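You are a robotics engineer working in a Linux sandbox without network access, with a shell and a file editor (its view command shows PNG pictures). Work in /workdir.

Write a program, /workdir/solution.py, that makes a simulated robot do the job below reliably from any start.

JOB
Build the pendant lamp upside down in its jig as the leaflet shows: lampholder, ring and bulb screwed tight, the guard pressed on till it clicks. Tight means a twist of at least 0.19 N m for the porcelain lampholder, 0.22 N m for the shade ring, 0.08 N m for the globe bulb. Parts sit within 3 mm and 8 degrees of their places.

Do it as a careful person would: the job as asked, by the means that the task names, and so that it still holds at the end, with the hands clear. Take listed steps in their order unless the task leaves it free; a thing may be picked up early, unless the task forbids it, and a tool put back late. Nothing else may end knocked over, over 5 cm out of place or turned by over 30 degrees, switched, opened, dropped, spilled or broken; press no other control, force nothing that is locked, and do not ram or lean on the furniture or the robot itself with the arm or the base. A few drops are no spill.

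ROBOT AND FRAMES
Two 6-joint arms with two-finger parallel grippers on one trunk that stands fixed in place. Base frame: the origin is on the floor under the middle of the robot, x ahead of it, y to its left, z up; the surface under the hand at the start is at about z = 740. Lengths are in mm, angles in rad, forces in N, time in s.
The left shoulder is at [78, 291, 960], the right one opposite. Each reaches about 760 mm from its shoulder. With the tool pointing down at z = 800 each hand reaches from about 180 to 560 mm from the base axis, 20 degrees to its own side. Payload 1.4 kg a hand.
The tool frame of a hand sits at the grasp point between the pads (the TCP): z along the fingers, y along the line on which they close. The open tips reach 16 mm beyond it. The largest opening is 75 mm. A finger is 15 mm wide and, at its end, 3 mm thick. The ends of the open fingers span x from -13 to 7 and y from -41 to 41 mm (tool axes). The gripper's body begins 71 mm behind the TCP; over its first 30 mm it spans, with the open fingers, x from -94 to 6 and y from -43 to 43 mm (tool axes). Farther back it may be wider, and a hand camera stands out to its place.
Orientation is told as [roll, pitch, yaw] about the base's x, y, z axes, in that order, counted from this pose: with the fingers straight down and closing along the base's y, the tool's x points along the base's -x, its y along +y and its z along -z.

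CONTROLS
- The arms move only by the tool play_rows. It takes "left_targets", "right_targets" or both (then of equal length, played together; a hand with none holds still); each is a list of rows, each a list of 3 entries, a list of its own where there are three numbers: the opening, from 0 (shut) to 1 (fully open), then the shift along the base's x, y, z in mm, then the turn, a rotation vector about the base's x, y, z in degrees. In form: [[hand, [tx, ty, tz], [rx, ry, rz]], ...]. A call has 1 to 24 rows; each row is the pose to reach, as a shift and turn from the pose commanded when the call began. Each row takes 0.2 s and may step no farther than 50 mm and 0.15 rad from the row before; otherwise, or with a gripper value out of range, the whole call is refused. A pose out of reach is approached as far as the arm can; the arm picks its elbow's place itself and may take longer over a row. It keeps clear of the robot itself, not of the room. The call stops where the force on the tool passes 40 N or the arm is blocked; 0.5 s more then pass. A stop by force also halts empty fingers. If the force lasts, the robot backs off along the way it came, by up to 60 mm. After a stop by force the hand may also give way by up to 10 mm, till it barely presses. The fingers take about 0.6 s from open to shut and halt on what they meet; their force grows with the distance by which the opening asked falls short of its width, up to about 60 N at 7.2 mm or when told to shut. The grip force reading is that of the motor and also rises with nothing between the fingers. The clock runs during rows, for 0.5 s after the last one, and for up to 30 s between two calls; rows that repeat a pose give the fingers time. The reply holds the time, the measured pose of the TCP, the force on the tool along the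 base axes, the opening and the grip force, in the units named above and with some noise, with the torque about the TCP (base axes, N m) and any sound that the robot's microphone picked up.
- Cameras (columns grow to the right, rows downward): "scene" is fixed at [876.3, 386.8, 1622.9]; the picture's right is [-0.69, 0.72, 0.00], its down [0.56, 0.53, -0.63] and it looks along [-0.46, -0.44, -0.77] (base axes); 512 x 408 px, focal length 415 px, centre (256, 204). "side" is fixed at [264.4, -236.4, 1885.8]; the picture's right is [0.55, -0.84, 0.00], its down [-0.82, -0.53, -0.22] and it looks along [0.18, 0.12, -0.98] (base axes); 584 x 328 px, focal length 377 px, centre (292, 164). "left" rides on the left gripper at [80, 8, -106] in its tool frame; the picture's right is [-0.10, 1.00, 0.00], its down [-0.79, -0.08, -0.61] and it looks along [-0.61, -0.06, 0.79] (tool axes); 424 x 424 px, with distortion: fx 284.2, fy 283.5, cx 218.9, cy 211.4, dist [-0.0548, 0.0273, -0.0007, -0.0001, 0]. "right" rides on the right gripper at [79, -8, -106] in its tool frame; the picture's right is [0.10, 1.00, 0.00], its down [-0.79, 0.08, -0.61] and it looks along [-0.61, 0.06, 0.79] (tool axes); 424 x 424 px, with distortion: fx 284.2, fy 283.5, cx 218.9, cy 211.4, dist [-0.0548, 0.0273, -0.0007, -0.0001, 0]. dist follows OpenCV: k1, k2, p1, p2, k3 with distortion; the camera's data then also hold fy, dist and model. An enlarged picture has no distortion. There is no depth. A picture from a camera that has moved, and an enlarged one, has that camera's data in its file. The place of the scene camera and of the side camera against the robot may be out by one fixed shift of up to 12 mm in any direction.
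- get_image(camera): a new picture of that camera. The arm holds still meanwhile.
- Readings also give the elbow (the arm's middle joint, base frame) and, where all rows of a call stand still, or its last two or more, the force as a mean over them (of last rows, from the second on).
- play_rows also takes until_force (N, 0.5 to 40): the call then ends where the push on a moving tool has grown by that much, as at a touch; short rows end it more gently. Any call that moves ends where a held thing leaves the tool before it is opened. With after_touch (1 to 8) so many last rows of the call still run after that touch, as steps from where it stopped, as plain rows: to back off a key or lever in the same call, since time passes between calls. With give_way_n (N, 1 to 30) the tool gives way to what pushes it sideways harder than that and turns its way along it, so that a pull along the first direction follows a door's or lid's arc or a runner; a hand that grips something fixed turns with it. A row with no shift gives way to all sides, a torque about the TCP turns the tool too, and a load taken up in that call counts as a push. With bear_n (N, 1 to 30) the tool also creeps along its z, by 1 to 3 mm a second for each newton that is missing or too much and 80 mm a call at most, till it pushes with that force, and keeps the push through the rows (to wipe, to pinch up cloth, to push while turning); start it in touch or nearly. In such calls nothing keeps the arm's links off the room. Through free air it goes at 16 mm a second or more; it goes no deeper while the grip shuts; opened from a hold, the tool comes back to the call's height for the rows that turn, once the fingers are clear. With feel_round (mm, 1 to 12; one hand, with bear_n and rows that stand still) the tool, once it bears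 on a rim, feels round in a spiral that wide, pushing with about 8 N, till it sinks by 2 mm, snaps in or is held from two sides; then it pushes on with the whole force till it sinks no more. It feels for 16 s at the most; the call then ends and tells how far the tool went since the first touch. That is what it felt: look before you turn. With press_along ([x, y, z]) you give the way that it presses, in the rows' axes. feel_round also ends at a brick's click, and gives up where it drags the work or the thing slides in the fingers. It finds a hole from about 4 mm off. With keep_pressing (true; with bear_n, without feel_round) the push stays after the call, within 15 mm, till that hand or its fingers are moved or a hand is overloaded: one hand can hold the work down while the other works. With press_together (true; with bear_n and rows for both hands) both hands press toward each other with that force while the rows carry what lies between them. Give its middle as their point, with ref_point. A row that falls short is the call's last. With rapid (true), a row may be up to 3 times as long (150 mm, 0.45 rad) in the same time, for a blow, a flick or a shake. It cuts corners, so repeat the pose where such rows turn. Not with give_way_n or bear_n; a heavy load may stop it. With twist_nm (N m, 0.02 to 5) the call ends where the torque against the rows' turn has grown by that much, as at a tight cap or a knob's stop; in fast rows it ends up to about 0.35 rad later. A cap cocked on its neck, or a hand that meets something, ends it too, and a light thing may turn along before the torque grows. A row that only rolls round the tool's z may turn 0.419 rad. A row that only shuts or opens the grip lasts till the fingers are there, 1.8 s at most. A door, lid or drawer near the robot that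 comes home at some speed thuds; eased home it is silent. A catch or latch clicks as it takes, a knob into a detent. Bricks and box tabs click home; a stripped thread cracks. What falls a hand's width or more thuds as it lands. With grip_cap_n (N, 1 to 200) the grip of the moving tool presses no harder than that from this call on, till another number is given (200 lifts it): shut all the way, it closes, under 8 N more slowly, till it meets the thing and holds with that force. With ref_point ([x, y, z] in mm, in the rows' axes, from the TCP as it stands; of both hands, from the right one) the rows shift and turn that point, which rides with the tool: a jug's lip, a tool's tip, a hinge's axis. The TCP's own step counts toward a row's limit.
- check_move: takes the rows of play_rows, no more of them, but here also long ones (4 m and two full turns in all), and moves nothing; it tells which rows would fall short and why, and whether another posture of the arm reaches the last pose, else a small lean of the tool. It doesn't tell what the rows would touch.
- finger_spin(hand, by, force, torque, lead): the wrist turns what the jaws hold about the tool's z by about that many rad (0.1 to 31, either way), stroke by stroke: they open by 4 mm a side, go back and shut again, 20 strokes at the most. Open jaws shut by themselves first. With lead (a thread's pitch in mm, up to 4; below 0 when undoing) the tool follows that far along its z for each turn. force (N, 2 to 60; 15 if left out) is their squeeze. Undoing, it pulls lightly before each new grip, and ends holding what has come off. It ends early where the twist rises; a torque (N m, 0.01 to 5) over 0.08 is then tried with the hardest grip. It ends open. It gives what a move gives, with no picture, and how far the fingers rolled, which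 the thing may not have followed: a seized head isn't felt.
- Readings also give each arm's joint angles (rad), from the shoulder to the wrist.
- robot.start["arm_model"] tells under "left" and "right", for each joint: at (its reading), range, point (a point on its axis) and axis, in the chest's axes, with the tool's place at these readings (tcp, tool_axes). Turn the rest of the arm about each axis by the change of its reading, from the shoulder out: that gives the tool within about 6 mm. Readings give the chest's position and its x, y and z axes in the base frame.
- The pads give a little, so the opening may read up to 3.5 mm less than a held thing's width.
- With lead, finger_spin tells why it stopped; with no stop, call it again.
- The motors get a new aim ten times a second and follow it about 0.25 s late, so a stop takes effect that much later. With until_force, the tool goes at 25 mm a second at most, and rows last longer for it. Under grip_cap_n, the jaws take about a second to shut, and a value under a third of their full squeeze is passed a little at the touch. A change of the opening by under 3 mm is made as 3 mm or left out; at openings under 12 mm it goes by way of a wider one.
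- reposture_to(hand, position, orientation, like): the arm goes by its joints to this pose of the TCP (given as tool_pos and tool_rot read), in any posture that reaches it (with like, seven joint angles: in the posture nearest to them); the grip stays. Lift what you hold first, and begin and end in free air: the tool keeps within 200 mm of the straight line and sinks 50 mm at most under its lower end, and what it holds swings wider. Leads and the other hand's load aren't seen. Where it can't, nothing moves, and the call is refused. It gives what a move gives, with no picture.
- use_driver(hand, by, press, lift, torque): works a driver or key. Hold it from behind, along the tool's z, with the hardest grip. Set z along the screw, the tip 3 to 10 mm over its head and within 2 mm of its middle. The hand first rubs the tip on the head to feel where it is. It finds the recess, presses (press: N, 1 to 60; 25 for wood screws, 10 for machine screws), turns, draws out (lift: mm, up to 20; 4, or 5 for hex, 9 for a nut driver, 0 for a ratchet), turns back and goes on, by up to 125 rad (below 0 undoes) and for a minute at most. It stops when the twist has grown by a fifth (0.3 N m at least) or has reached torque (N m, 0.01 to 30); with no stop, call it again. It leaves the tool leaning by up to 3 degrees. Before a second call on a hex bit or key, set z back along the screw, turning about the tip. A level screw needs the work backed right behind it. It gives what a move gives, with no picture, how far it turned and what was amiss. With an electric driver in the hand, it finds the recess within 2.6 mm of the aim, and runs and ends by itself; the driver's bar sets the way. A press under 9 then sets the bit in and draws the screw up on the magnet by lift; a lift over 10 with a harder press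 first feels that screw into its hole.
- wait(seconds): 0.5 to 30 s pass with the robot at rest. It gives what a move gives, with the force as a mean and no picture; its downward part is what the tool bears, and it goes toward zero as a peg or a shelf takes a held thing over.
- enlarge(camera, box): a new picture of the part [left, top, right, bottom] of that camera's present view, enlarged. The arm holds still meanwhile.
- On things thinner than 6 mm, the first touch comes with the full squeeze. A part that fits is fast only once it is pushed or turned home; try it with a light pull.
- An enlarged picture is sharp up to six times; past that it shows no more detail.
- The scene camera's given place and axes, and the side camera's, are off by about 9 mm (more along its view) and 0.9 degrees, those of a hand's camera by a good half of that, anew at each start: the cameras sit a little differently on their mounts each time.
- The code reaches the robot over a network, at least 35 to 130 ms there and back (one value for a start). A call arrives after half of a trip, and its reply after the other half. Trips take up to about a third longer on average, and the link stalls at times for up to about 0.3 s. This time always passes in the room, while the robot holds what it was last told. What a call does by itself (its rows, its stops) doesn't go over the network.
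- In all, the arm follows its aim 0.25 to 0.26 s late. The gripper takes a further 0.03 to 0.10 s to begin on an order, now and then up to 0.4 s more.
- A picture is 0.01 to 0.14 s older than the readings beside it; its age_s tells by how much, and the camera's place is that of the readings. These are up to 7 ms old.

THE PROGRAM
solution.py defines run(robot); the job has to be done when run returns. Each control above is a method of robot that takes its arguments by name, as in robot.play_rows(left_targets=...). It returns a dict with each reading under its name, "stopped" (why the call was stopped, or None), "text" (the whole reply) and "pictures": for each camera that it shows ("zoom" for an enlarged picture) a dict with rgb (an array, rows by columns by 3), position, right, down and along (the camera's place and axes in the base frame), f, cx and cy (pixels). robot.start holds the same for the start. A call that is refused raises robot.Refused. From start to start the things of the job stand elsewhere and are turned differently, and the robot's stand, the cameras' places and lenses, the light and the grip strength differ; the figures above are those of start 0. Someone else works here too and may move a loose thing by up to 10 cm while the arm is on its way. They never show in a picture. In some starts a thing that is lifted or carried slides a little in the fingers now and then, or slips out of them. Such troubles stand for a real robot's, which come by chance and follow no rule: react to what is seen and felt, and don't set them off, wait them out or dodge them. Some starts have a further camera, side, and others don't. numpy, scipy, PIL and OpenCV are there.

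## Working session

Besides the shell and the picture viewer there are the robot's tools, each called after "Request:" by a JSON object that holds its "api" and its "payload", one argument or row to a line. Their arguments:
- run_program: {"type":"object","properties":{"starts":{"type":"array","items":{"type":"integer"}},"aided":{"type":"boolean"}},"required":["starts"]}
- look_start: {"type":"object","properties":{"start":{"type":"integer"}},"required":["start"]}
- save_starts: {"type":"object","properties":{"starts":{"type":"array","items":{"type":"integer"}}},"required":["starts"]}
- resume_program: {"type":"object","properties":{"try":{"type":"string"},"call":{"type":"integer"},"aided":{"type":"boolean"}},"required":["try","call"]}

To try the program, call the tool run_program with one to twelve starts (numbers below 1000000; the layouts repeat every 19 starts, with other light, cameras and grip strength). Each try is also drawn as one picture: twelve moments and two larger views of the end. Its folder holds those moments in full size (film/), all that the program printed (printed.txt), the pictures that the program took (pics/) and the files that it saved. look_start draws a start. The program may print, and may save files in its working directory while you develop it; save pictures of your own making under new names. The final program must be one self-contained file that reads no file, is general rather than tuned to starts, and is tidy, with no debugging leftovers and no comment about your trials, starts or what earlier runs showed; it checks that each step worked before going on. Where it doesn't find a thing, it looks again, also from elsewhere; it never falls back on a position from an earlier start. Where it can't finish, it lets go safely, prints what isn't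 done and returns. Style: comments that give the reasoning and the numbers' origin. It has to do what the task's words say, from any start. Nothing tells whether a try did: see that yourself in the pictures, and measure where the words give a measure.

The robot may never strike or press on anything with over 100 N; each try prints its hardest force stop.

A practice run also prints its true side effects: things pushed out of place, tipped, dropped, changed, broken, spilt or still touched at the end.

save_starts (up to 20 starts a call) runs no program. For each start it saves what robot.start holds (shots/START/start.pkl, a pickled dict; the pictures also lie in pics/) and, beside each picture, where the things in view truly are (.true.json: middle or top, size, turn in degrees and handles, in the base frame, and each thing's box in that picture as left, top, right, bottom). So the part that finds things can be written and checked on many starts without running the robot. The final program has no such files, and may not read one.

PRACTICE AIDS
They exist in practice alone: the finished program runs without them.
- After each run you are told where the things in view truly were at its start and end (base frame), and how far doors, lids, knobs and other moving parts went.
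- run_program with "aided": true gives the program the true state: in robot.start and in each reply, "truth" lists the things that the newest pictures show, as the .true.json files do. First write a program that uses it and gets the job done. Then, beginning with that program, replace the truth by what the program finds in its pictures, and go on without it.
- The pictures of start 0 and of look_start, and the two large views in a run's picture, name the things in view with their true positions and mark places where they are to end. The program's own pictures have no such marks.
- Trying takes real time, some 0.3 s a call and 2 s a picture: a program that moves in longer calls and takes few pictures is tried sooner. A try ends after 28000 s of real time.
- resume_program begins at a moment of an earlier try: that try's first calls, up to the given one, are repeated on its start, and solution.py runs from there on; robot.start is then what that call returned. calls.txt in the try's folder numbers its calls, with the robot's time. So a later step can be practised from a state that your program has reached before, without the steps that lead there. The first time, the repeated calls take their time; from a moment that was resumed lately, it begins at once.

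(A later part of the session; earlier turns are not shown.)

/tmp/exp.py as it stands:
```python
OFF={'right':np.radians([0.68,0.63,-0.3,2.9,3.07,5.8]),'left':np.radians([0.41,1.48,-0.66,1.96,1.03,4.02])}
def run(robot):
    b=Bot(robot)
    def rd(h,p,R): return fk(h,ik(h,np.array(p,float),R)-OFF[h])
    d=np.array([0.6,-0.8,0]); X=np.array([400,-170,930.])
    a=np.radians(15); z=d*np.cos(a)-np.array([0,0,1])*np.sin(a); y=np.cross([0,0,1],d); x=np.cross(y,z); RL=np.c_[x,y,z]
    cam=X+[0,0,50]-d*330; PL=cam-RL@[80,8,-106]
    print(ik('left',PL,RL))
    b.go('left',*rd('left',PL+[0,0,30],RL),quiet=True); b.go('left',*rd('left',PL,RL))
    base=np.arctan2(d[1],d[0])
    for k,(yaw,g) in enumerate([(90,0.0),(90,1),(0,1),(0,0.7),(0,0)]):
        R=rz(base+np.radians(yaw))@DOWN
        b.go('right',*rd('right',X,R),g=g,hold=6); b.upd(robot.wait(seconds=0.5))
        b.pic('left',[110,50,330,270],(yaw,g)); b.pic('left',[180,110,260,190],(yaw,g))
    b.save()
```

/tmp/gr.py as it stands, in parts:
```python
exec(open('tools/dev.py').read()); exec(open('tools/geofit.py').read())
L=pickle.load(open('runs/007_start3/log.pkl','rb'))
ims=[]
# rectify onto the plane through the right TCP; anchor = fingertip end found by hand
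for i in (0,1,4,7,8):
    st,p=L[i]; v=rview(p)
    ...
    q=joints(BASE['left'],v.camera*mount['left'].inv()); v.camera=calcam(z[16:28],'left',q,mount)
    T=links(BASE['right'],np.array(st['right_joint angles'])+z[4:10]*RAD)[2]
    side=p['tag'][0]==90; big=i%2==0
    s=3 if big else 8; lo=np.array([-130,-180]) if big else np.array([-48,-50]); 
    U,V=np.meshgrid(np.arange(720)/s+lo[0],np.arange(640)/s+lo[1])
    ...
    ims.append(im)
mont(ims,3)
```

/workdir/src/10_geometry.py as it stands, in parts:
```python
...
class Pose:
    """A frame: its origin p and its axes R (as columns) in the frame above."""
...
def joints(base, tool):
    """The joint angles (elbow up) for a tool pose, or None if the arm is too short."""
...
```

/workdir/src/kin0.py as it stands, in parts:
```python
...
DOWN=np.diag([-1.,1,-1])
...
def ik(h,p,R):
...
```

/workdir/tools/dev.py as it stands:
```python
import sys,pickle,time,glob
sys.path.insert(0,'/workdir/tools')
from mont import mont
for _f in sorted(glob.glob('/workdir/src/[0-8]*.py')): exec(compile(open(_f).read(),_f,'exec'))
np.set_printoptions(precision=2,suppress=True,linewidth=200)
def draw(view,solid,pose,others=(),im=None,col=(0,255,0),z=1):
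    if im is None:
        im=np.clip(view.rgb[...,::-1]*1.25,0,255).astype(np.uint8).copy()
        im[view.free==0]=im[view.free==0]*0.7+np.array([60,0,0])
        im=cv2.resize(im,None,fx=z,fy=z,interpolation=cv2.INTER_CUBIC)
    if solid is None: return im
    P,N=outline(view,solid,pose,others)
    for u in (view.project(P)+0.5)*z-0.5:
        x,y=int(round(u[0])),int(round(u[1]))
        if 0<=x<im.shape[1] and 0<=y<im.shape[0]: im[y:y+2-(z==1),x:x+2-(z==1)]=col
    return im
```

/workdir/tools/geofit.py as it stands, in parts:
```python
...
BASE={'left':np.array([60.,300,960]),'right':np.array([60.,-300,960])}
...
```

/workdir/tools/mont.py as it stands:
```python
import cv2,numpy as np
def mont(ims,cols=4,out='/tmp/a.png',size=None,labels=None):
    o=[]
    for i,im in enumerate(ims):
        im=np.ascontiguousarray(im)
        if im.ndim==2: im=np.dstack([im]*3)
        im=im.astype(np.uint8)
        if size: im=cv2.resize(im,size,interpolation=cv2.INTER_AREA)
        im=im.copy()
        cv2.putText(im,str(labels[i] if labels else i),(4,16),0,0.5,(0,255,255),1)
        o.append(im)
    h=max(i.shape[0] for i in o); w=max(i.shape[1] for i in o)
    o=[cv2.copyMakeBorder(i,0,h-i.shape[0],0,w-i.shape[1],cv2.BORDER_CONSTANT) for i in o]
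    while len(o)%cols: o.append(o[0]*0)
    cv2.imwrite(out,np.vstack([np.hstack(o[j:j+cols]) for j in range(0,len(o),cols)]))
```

View /tmp/a.png

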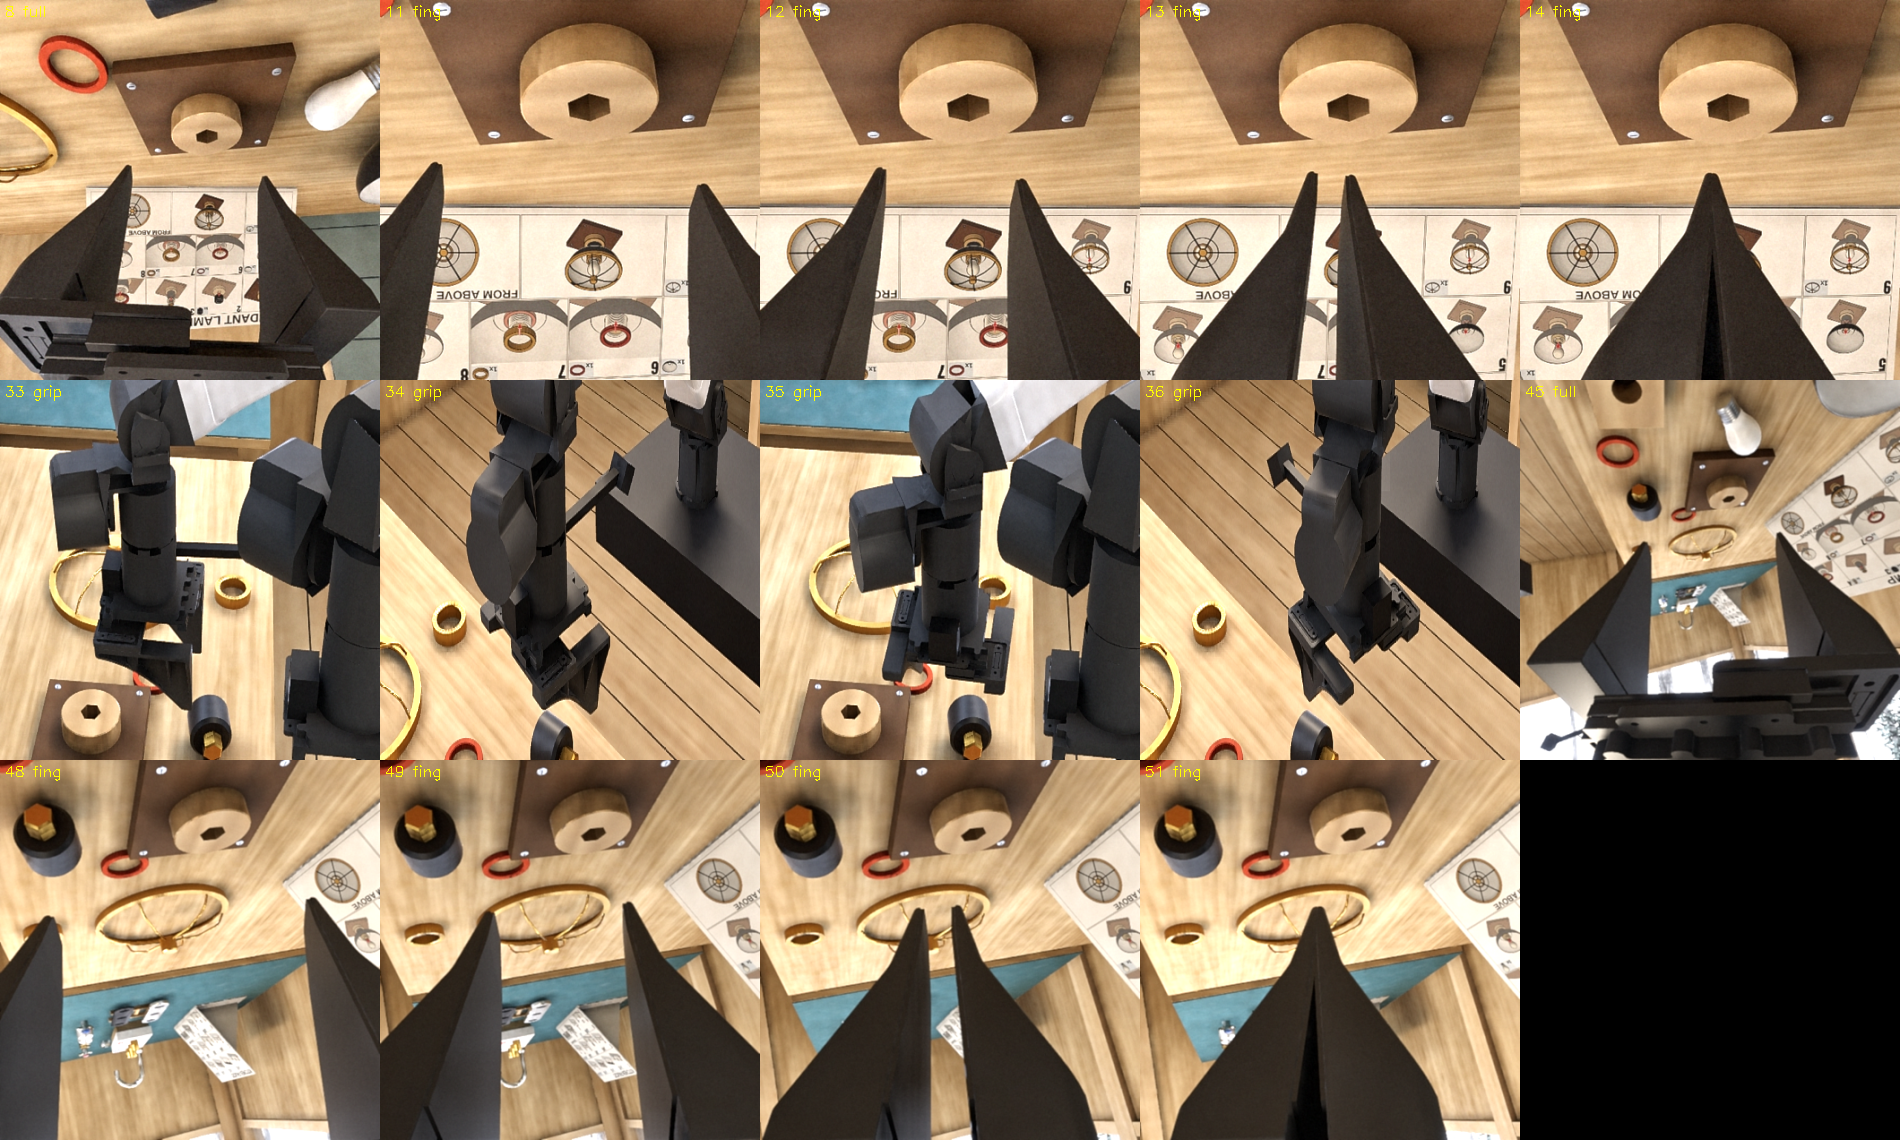

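```bash
cd /workdir; sed -i "s/np.array(st\['right_joint angles'\])/np.delete(st['right_joint angles'],2)/" /tmp/gr.py; sed -i "s/for i in (0,1,4,7,8)/for i in (0,1,4,7)/; s/mont(ims,3)/mont(ims,2)/" /tmp/gr.py; rm /tmp/a.png; python3 /tmp/gr.py
```

```text
(no output)
```

View /tmp/a.png

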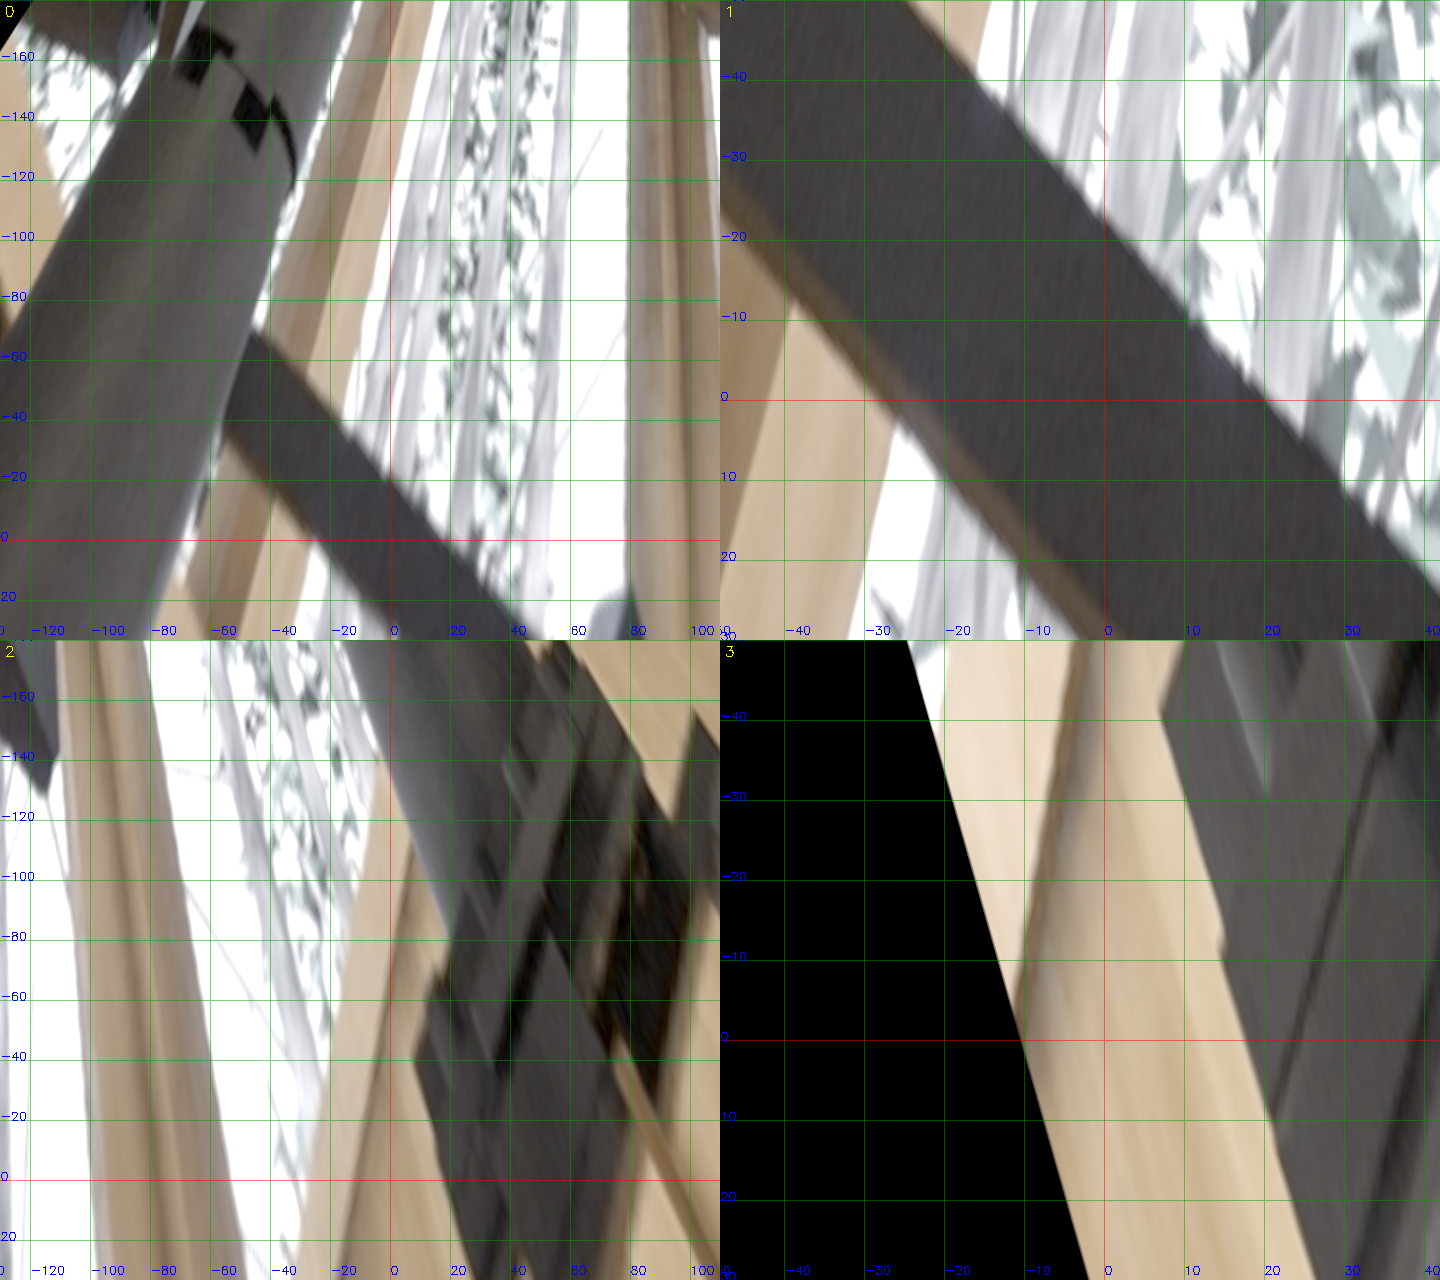

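```bash
cd /workdir; python3 - <<'E'
s=open('/tmp/gr.py').read()
s=s.replace("np.delete(st['right_joint angles'],2)","joints(BASE['right'],Pose(st['right_tool_pos'],Rotation.from_euler('xyz',st['right_tool_rot']).as_matrix()@DOWN))")
s=s.replace("(0,1,4,7)","(0,4,6,8)").replace("s=3 if big else 8; lo=np.array([-130,-180])","s=3 if big else 8; lo=np.array([-130,-180])").replace("mont(ims,2)","mont(ims,2,size=(600,533))")
open('/tmp/gr.py','w').write(s)
E
rm /tmp/a.png; python3 /tmp/gr.py
```

```text
(no output)
```

View /tmp/a.png

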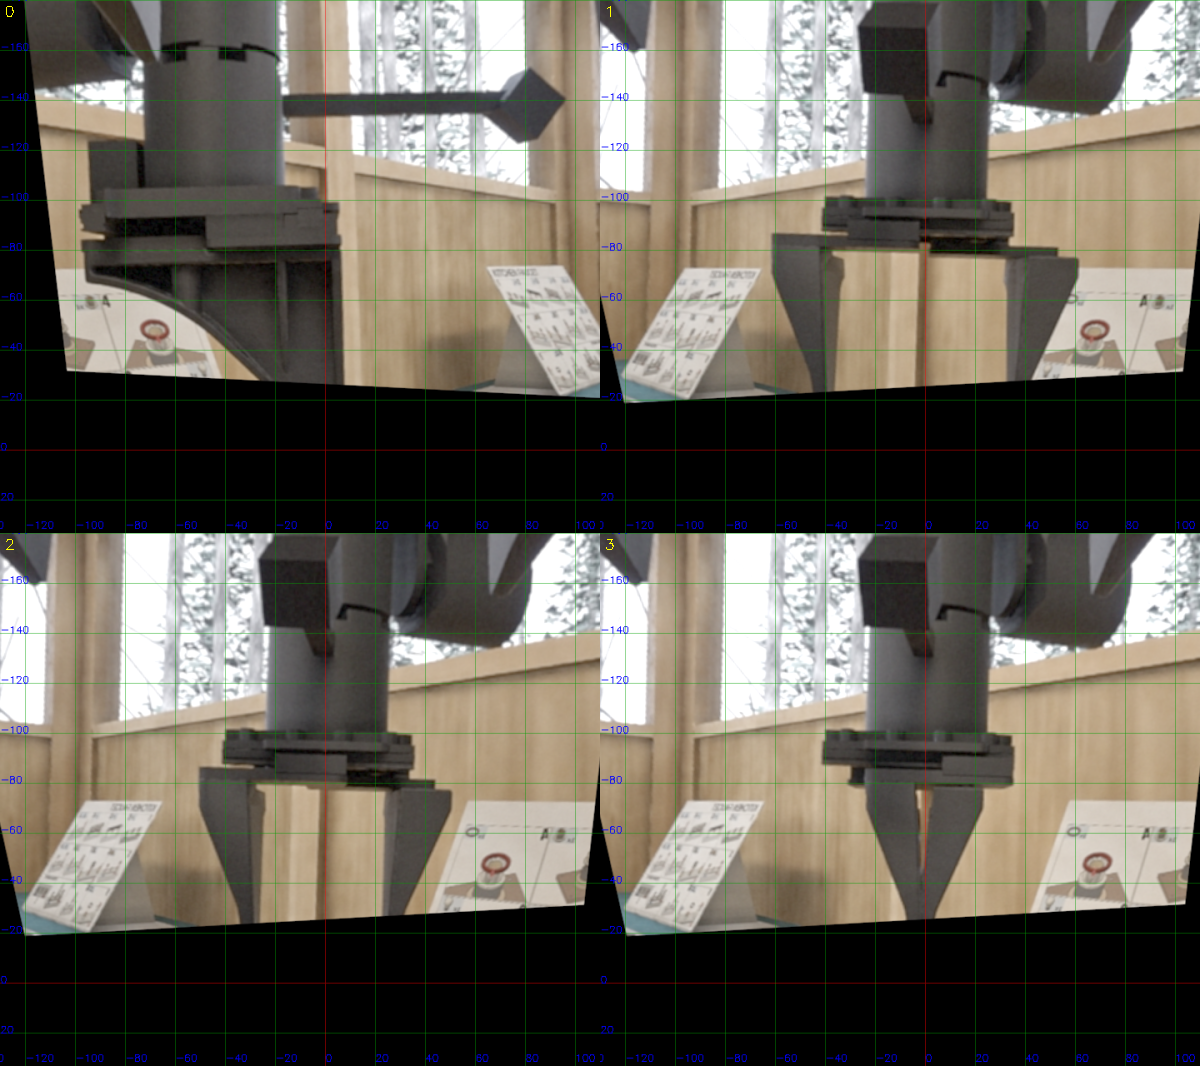

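```bash
cd /workdir; sed -i "s/a=np.radians(15)/a=np.radians(20)/; s/cam=X+\[0,0,50\]-d\*330/cam=X+[0,0,-10]-d*300/; s/\[(90,0.0),(90,1),(0,1),(0,0.7),(0,0)\]/[(90,0.0),(0,0.3)]/; s/b.pic('left',\[110,50,330,270\],(yaw,g)); b.pic('left',\[180,110,260,190\],(yaw,g))/b.pic('left',[170,60,330,220],(yaw,g)); b.pic('left',[160,90,270,200],(yaw,g))/; s/b.pic('left',\[170,60,330,220\],(yaw,g)); //" /tmp/exp.py; sed -i "s/a=np.radians(20)/a=np.radians(25)/; s/    print(ik.*//" /tmp/exp.py; cat src/kin0.py /tmp/exp.py > solution.py; python3 - <<'E'
exec(open('/workdir/src/kin0.py').read())
d=np.array([0.6,-0.8,0]); X=np.array([400,-170,930.])
a=np.radians(25); z=d*np.cos(a)-np.array([0,0,1])*np.sin(a); y=np.cross([0,0,1],d); x=np.cross(y,z); RL=np.c_[x,y,z]
cam=X+[0,0,-10]-d*300; PL=cam-RL@[80,8,-106]
print(PL,ik('left',PL,RL), x)
E
```

```text
[291.53 -38.7  947.71] [-0.99 -0.08  2.45 -0.36 -0.06 -0.03] [-0.25  0.34 -0.91]
```

Request:
{"api": "run_program", "payload": {
  "starts": [3]
}}

```text
start 3: the program ran to its end; ended at 15 s after 8 calls; force stops 0; side effects: none; picture: runs/008_start3/film.png
truly, at the start (base frame, mm): socket cup middle [406.0, -269.0, 767.0], turned 9.0 degrees; shade gasket middle [490.0, -384.0, 744.0], turned 46.0 degrees; dome shade middle [652.0, 38.0, 777.0], turned -85.0 degrees; shade gasket middle [382.0, -182.0, 744.0], turned -74.0 degrees; porcelain lampholder middle [465.0, 210.0, 769.0], turned -125.0 degrees; shade ring middle [383.0, -561.0, 747.0], turned -110.0 degrees; globe bulb middle [541.0, -125.0, 759.0], turned 83.0 degrees; wire guard middle [564.0, -568.0, 771.0], turned -1.0 degrees; parts block middle [405.0, -20.0, 755.0], turned -90.0 degrees
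truly, at the end (base frame, mm): socket cup middle [406.0, -269.0, 767.0], turned 9.0 degrees; shade gasket middle [490.0, -384.0, 744.0], turned 46.0 degrees; dome shade middle [652.0, 38.0, 777.0], turned -85.0 degrees; shade gasket middle [382.0, -182.0, 744.0], turned -74.0 degrees; porcelain lampholder middle [465.0, 210.0, 769.0], turned -125.0 degrees; shade ring middle [383.0, -561.0, 747.0], turned -110.0 degrees; globe bulb middle [541.0, -125.0, 759.0], turned 83.0 degrees; wire guard middle [564.0, -568.0, 771.0], turned -1.0 degrees; parts block middle [405.0, -20.0, 755.0], turned -90.0 degrees
go left [290.02 -41.97 960.08] err [0.18 0.27 1.62] [-0.05  0.05  0.15] F [-0.3, -0.1, 3.0] [0.1, 0.05, 0.1] w 74.9 0.0 None 4.0
go right [ 411.41 -165.04  930.39] err [0.29 0.74 0.41] [ 0.01 -0.27 -0.14] F [-0.8, -0.9, 0.3] [-0.02, 0.01, -0.02] w 0.0 45.1 None 7.9
go right [ 406.57 -165.66  934.14] err [-0.57  0.36 -0.64] [-0.22  0.11  0.1 ] F [2.8, 0.3, 0.2] [0.02, 0.0, 0.01] w 22.0 0.0 None 13.7
```

```bash
cd /workdir; sed -i "s/007_start3/008_start3/; s/(0,4,6,8)/(0,1)/; s/big=i%2==0/big=False/; s/lo=np.array(\[-130,-180\]) if big else np.array(\[-48,-50\])/lo=np.array([-48,-50])/" /tmp/gr.py; rm /tmp/a.png; python3 /tmp/gr.py
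```

```text
(no output)
```

View /tmp/a.png

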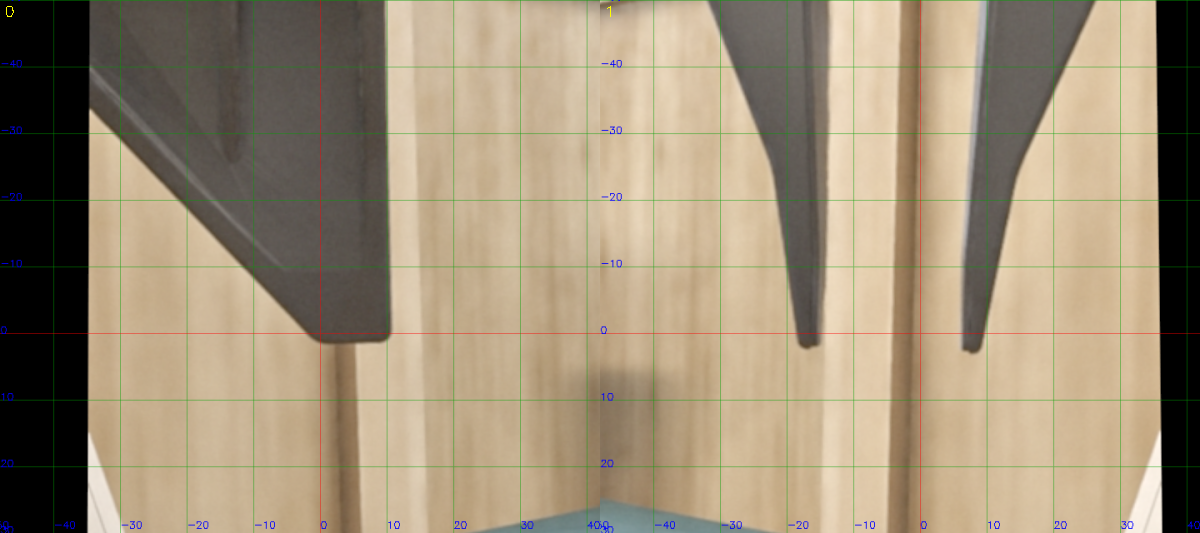

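```bash
cd /workdir
python3 - <<'E'
import pickle,json
S=pickle.load(open('shots/0/start.pkl','rb'))
print(json.dumps(S['arm_model']['right'])[:1200]); print({k:(v if k!='rgb' else v.shape) for k,v in S['pictures']['right'].items()})
E
python3 - <<'E'
import sys; sys.path.insert(0,'/workdir/tools')
from mont import mont
import cv2
mont([cv2.imread(f'/workdir/shots/{k}/pics/000_{c}.png') for k,c in ((13,'scene'),(13,'side'),(7,'scene'),(2,'side'),(0,'side'),(16,'scene'))],3)
E
```

```text
{"at": [-0.54891, 0.08744, 0.0, 1.77395, 1.27688, 1.58057, -0.54716], "range": [[-2.58309, 3.01942], [-1.53589, 2.05949], [0.0, 0.0], [0.03491, 3.05433], [-1.53589, 1.53589], [0.03491, 3.10669], [-2.05949, 2.05949]], "point": [[60.0, -300.0, -40.9], [77.1, -310.4, 0.0], [77.1, -310.4, 0.0], [96.7, -322.4, 263.0], [311.6, -453.9, 250.3], [345.5, -474.7, 176.4], [311.8, -454.4, 141.0]], "axis": [[0.0, 0.0, 1.0], [0.5218, 0.8531, 0.0], [0.0, 0.0, 0.0], [0.5218, 0.8531, 0.0], [0.5218, 0.8531, 0.0], [-0.8531, 0.5218, -0.0034], [-0.0022, -0.0102, -0.9999]], "slides": [false, false, false, false, false, false, false], "tcp": [267.5, -455.7, 10.1], "tool_axes": [[-1.0, 0.0018, 0.0022], [0.0017, 0.9999, -0.0102], [-0.0022, -0.0102, -0.9999]]}
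{'position': array([ 188.9, -462.5, 1077.5]), 'right': array([-0.0937,  0.9956, -0.0103]), 'down': array([0.7891, 0.0806, 0.609 ]), 'along': array([ 0.6071,  0.0488, -0.7932]), 'f': 284.2, 'cx': 218.9, 'cy': 211.4, 'fy': 283.5, 'dist': array([-0.0548,  0.0273, -0.0007, -0.0001,  0.    ]), 'model': 'radial', 'age_s': 0.054, 'rgb': (424, 424, 3)}
```

View /tmp/a.png

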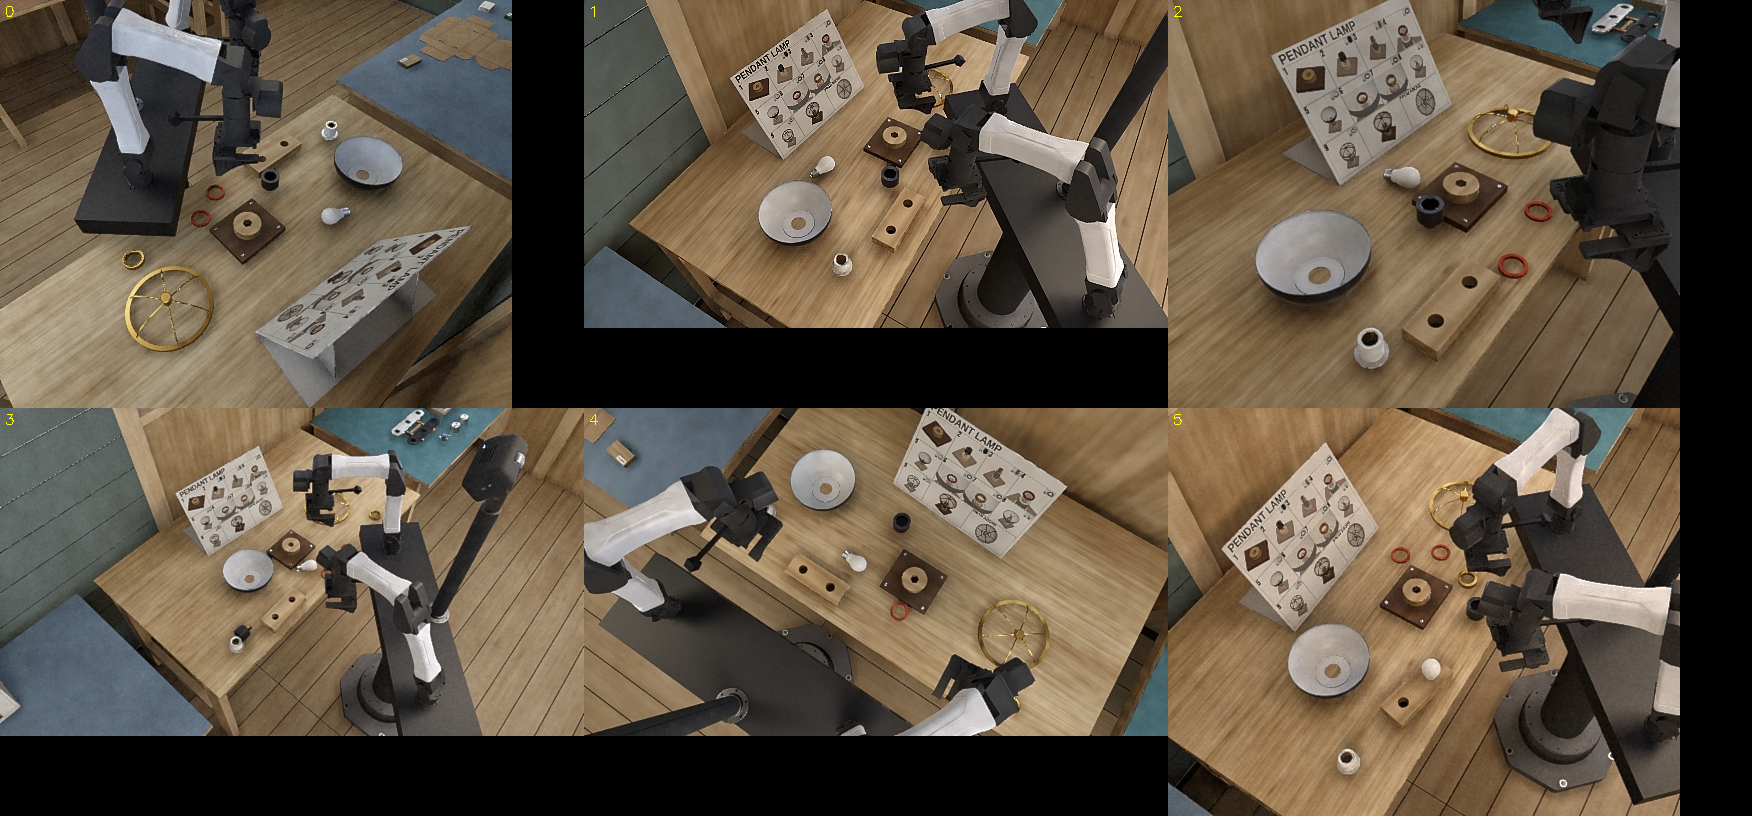

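```bash
cd /workdir; cat > /tmp/beam.py <<'E'
exec(open('tools/dev.py').read())
ims=[]
x0,x1,y,z0,z1=[float(a) for a in sys.argv[1:6]]
for k,c in ((13,'scene'),(13,'side'),(0,'scene'),(0,'side')):
    p=pickle.load(open(f'shots/{k}/start.pkl','rb'))['pictures'][c]
    im=cv2.resize(np.clip(255*(p['rgb'][...,::-1]/255)**0.6,0,255).astype(np.uint8),None,fx=1.5,fy=1.5,interpolation=cv2.INTER_CUBIC)
    def pr(X): 
        q=(np.array(X)-p['position'])@np.c_[p['right'],p['down'],p['along']]; return tuple((1.5*(q[:2]/q[2]*p['f']+[p['cx'],p['cy']])).astype(int).tolist())
    C=list(product((x0,x1),(-y,y),(z0,z1)))
    for a in C:
        for b in C:
            if sum(np.array(a)!=b)==1: cv2.line(im,pr(a),pr(b),(0,255,0),1)
    ims.append(im)
mont(ims,2)
E
python3 /tmp/beam.py -80 130 400 840 893
```

```text
(no output)
```

View /tmp/a.png

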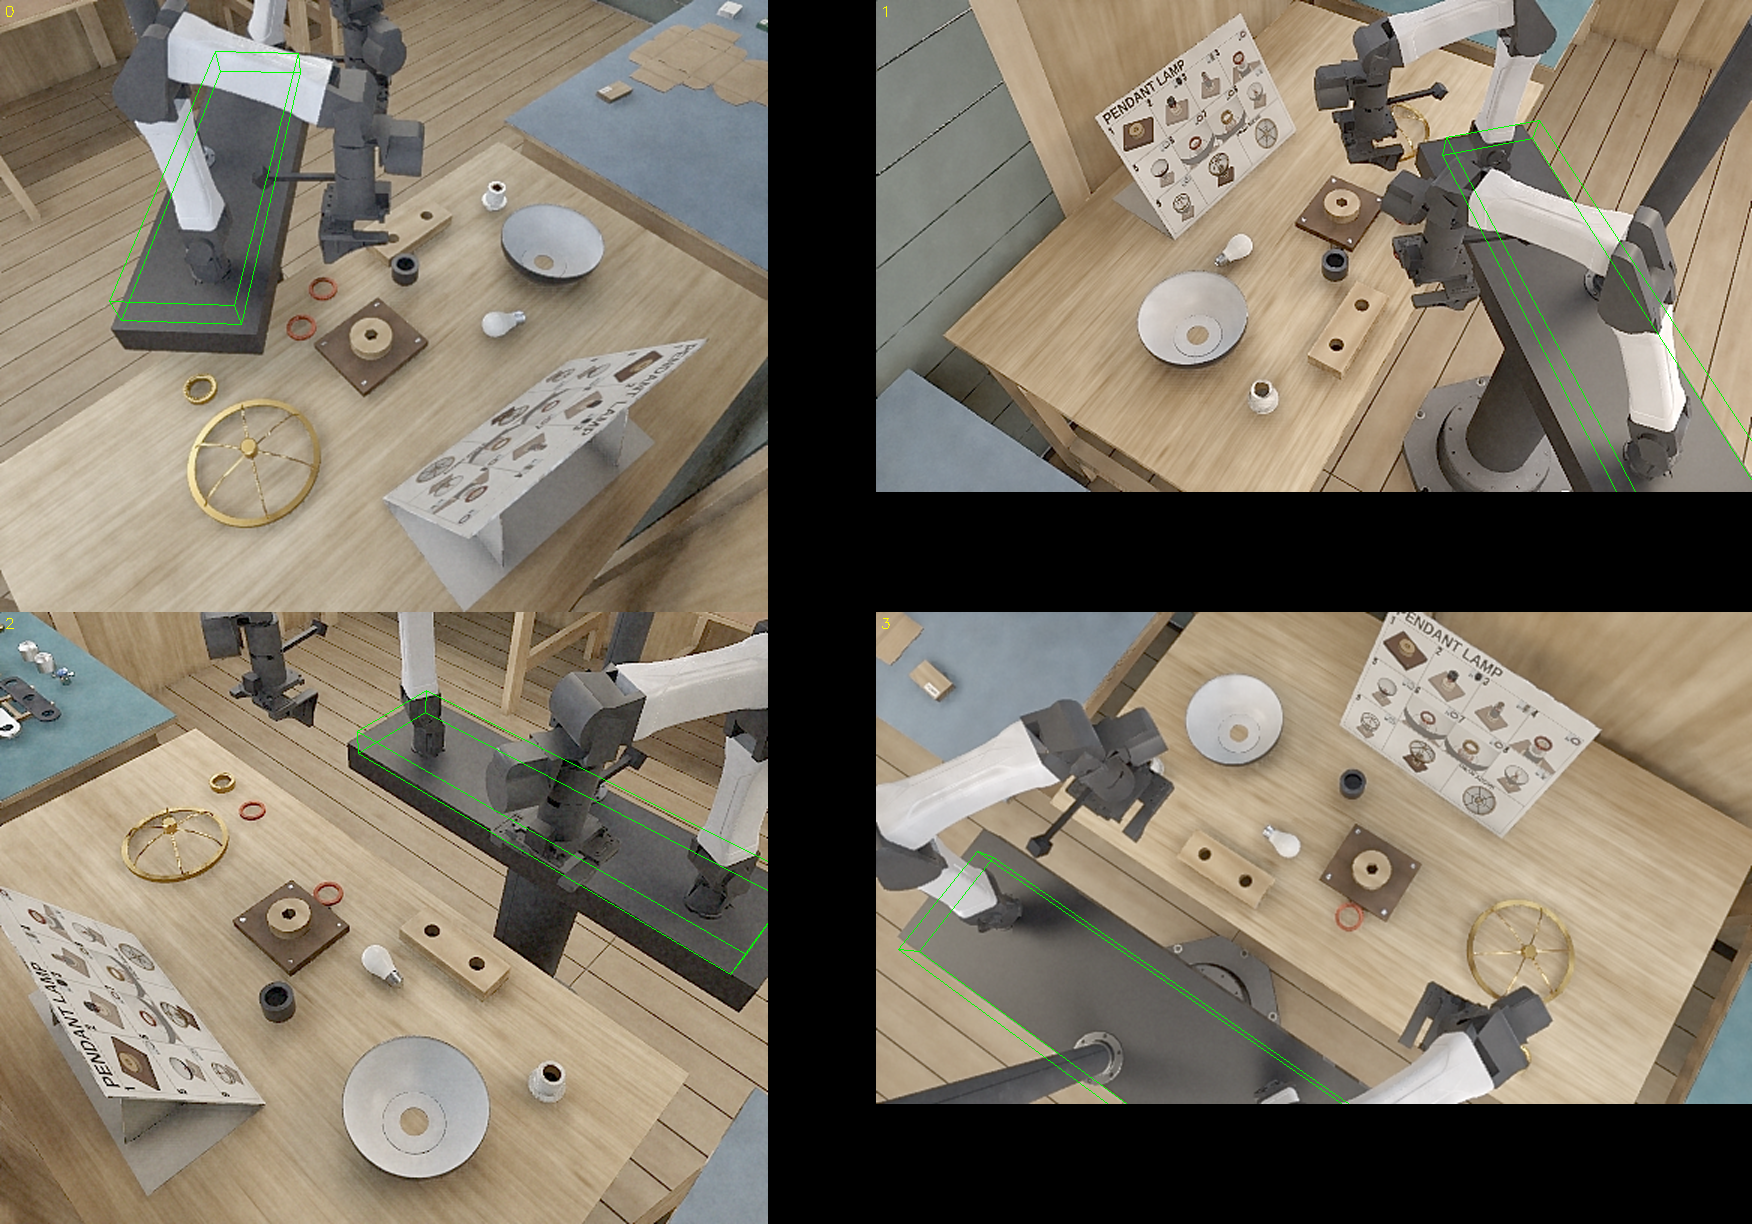

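```bash
cd /workdir; python3 - <<'E'
exec(open('tools/dev.py').read())
O=[(13,'scene',0,-1,1,112,328),(13,'scene',1,-1,1,256,333),(13,'scene',0,-1,0,123,350),(13,'scene',1,-1,0,263,354),(13,'side',1,-1,1,541,144),(13,'side',0,-1,1,650,124),(0,'scene',1,-1,1,348,133),(0,'scene',0,-1,1,418,83),(0,'scene',1,1,1,742,376),(0,'scene',1,1,0,740,399),(0,'side',1,1,1,109,217),(0,'side',0,1,1,22,324)]
P={(k,c):pickle.load(open(f'shots/{k}/start.pkl','rb'))['pictures'][c] for k,c,*_ in O}
def r(z):
    o=[]
    for k,c,a,b,d,u,v in O:
        p=P[k,c]; q=(np.array([z[a],b*z[2],z[3+d]])-p['position'])@np.c_[p['right'],p['down'],p['along']]; o+=list(1.5*(q[:2]/q[2]*p['f']+[p['cx'],p['cy']])-[u,v])
    return o
f=least_squares(r,[-80,130,400,800,860]); print(f.x,f.fun)
E
```

```text
[-77.51 162.63 431.59 807.47 861.21] [  0.05   0.34  -1.73  -0.08   1.12  -4.27  -2.94  -3.79   7.52  -2.83   1.84  -1.87 -12.23   0.51  -3.9    3.9    6.36   4.64  -7.78   0.91   0.99   2.78   0.66   3.81]
```

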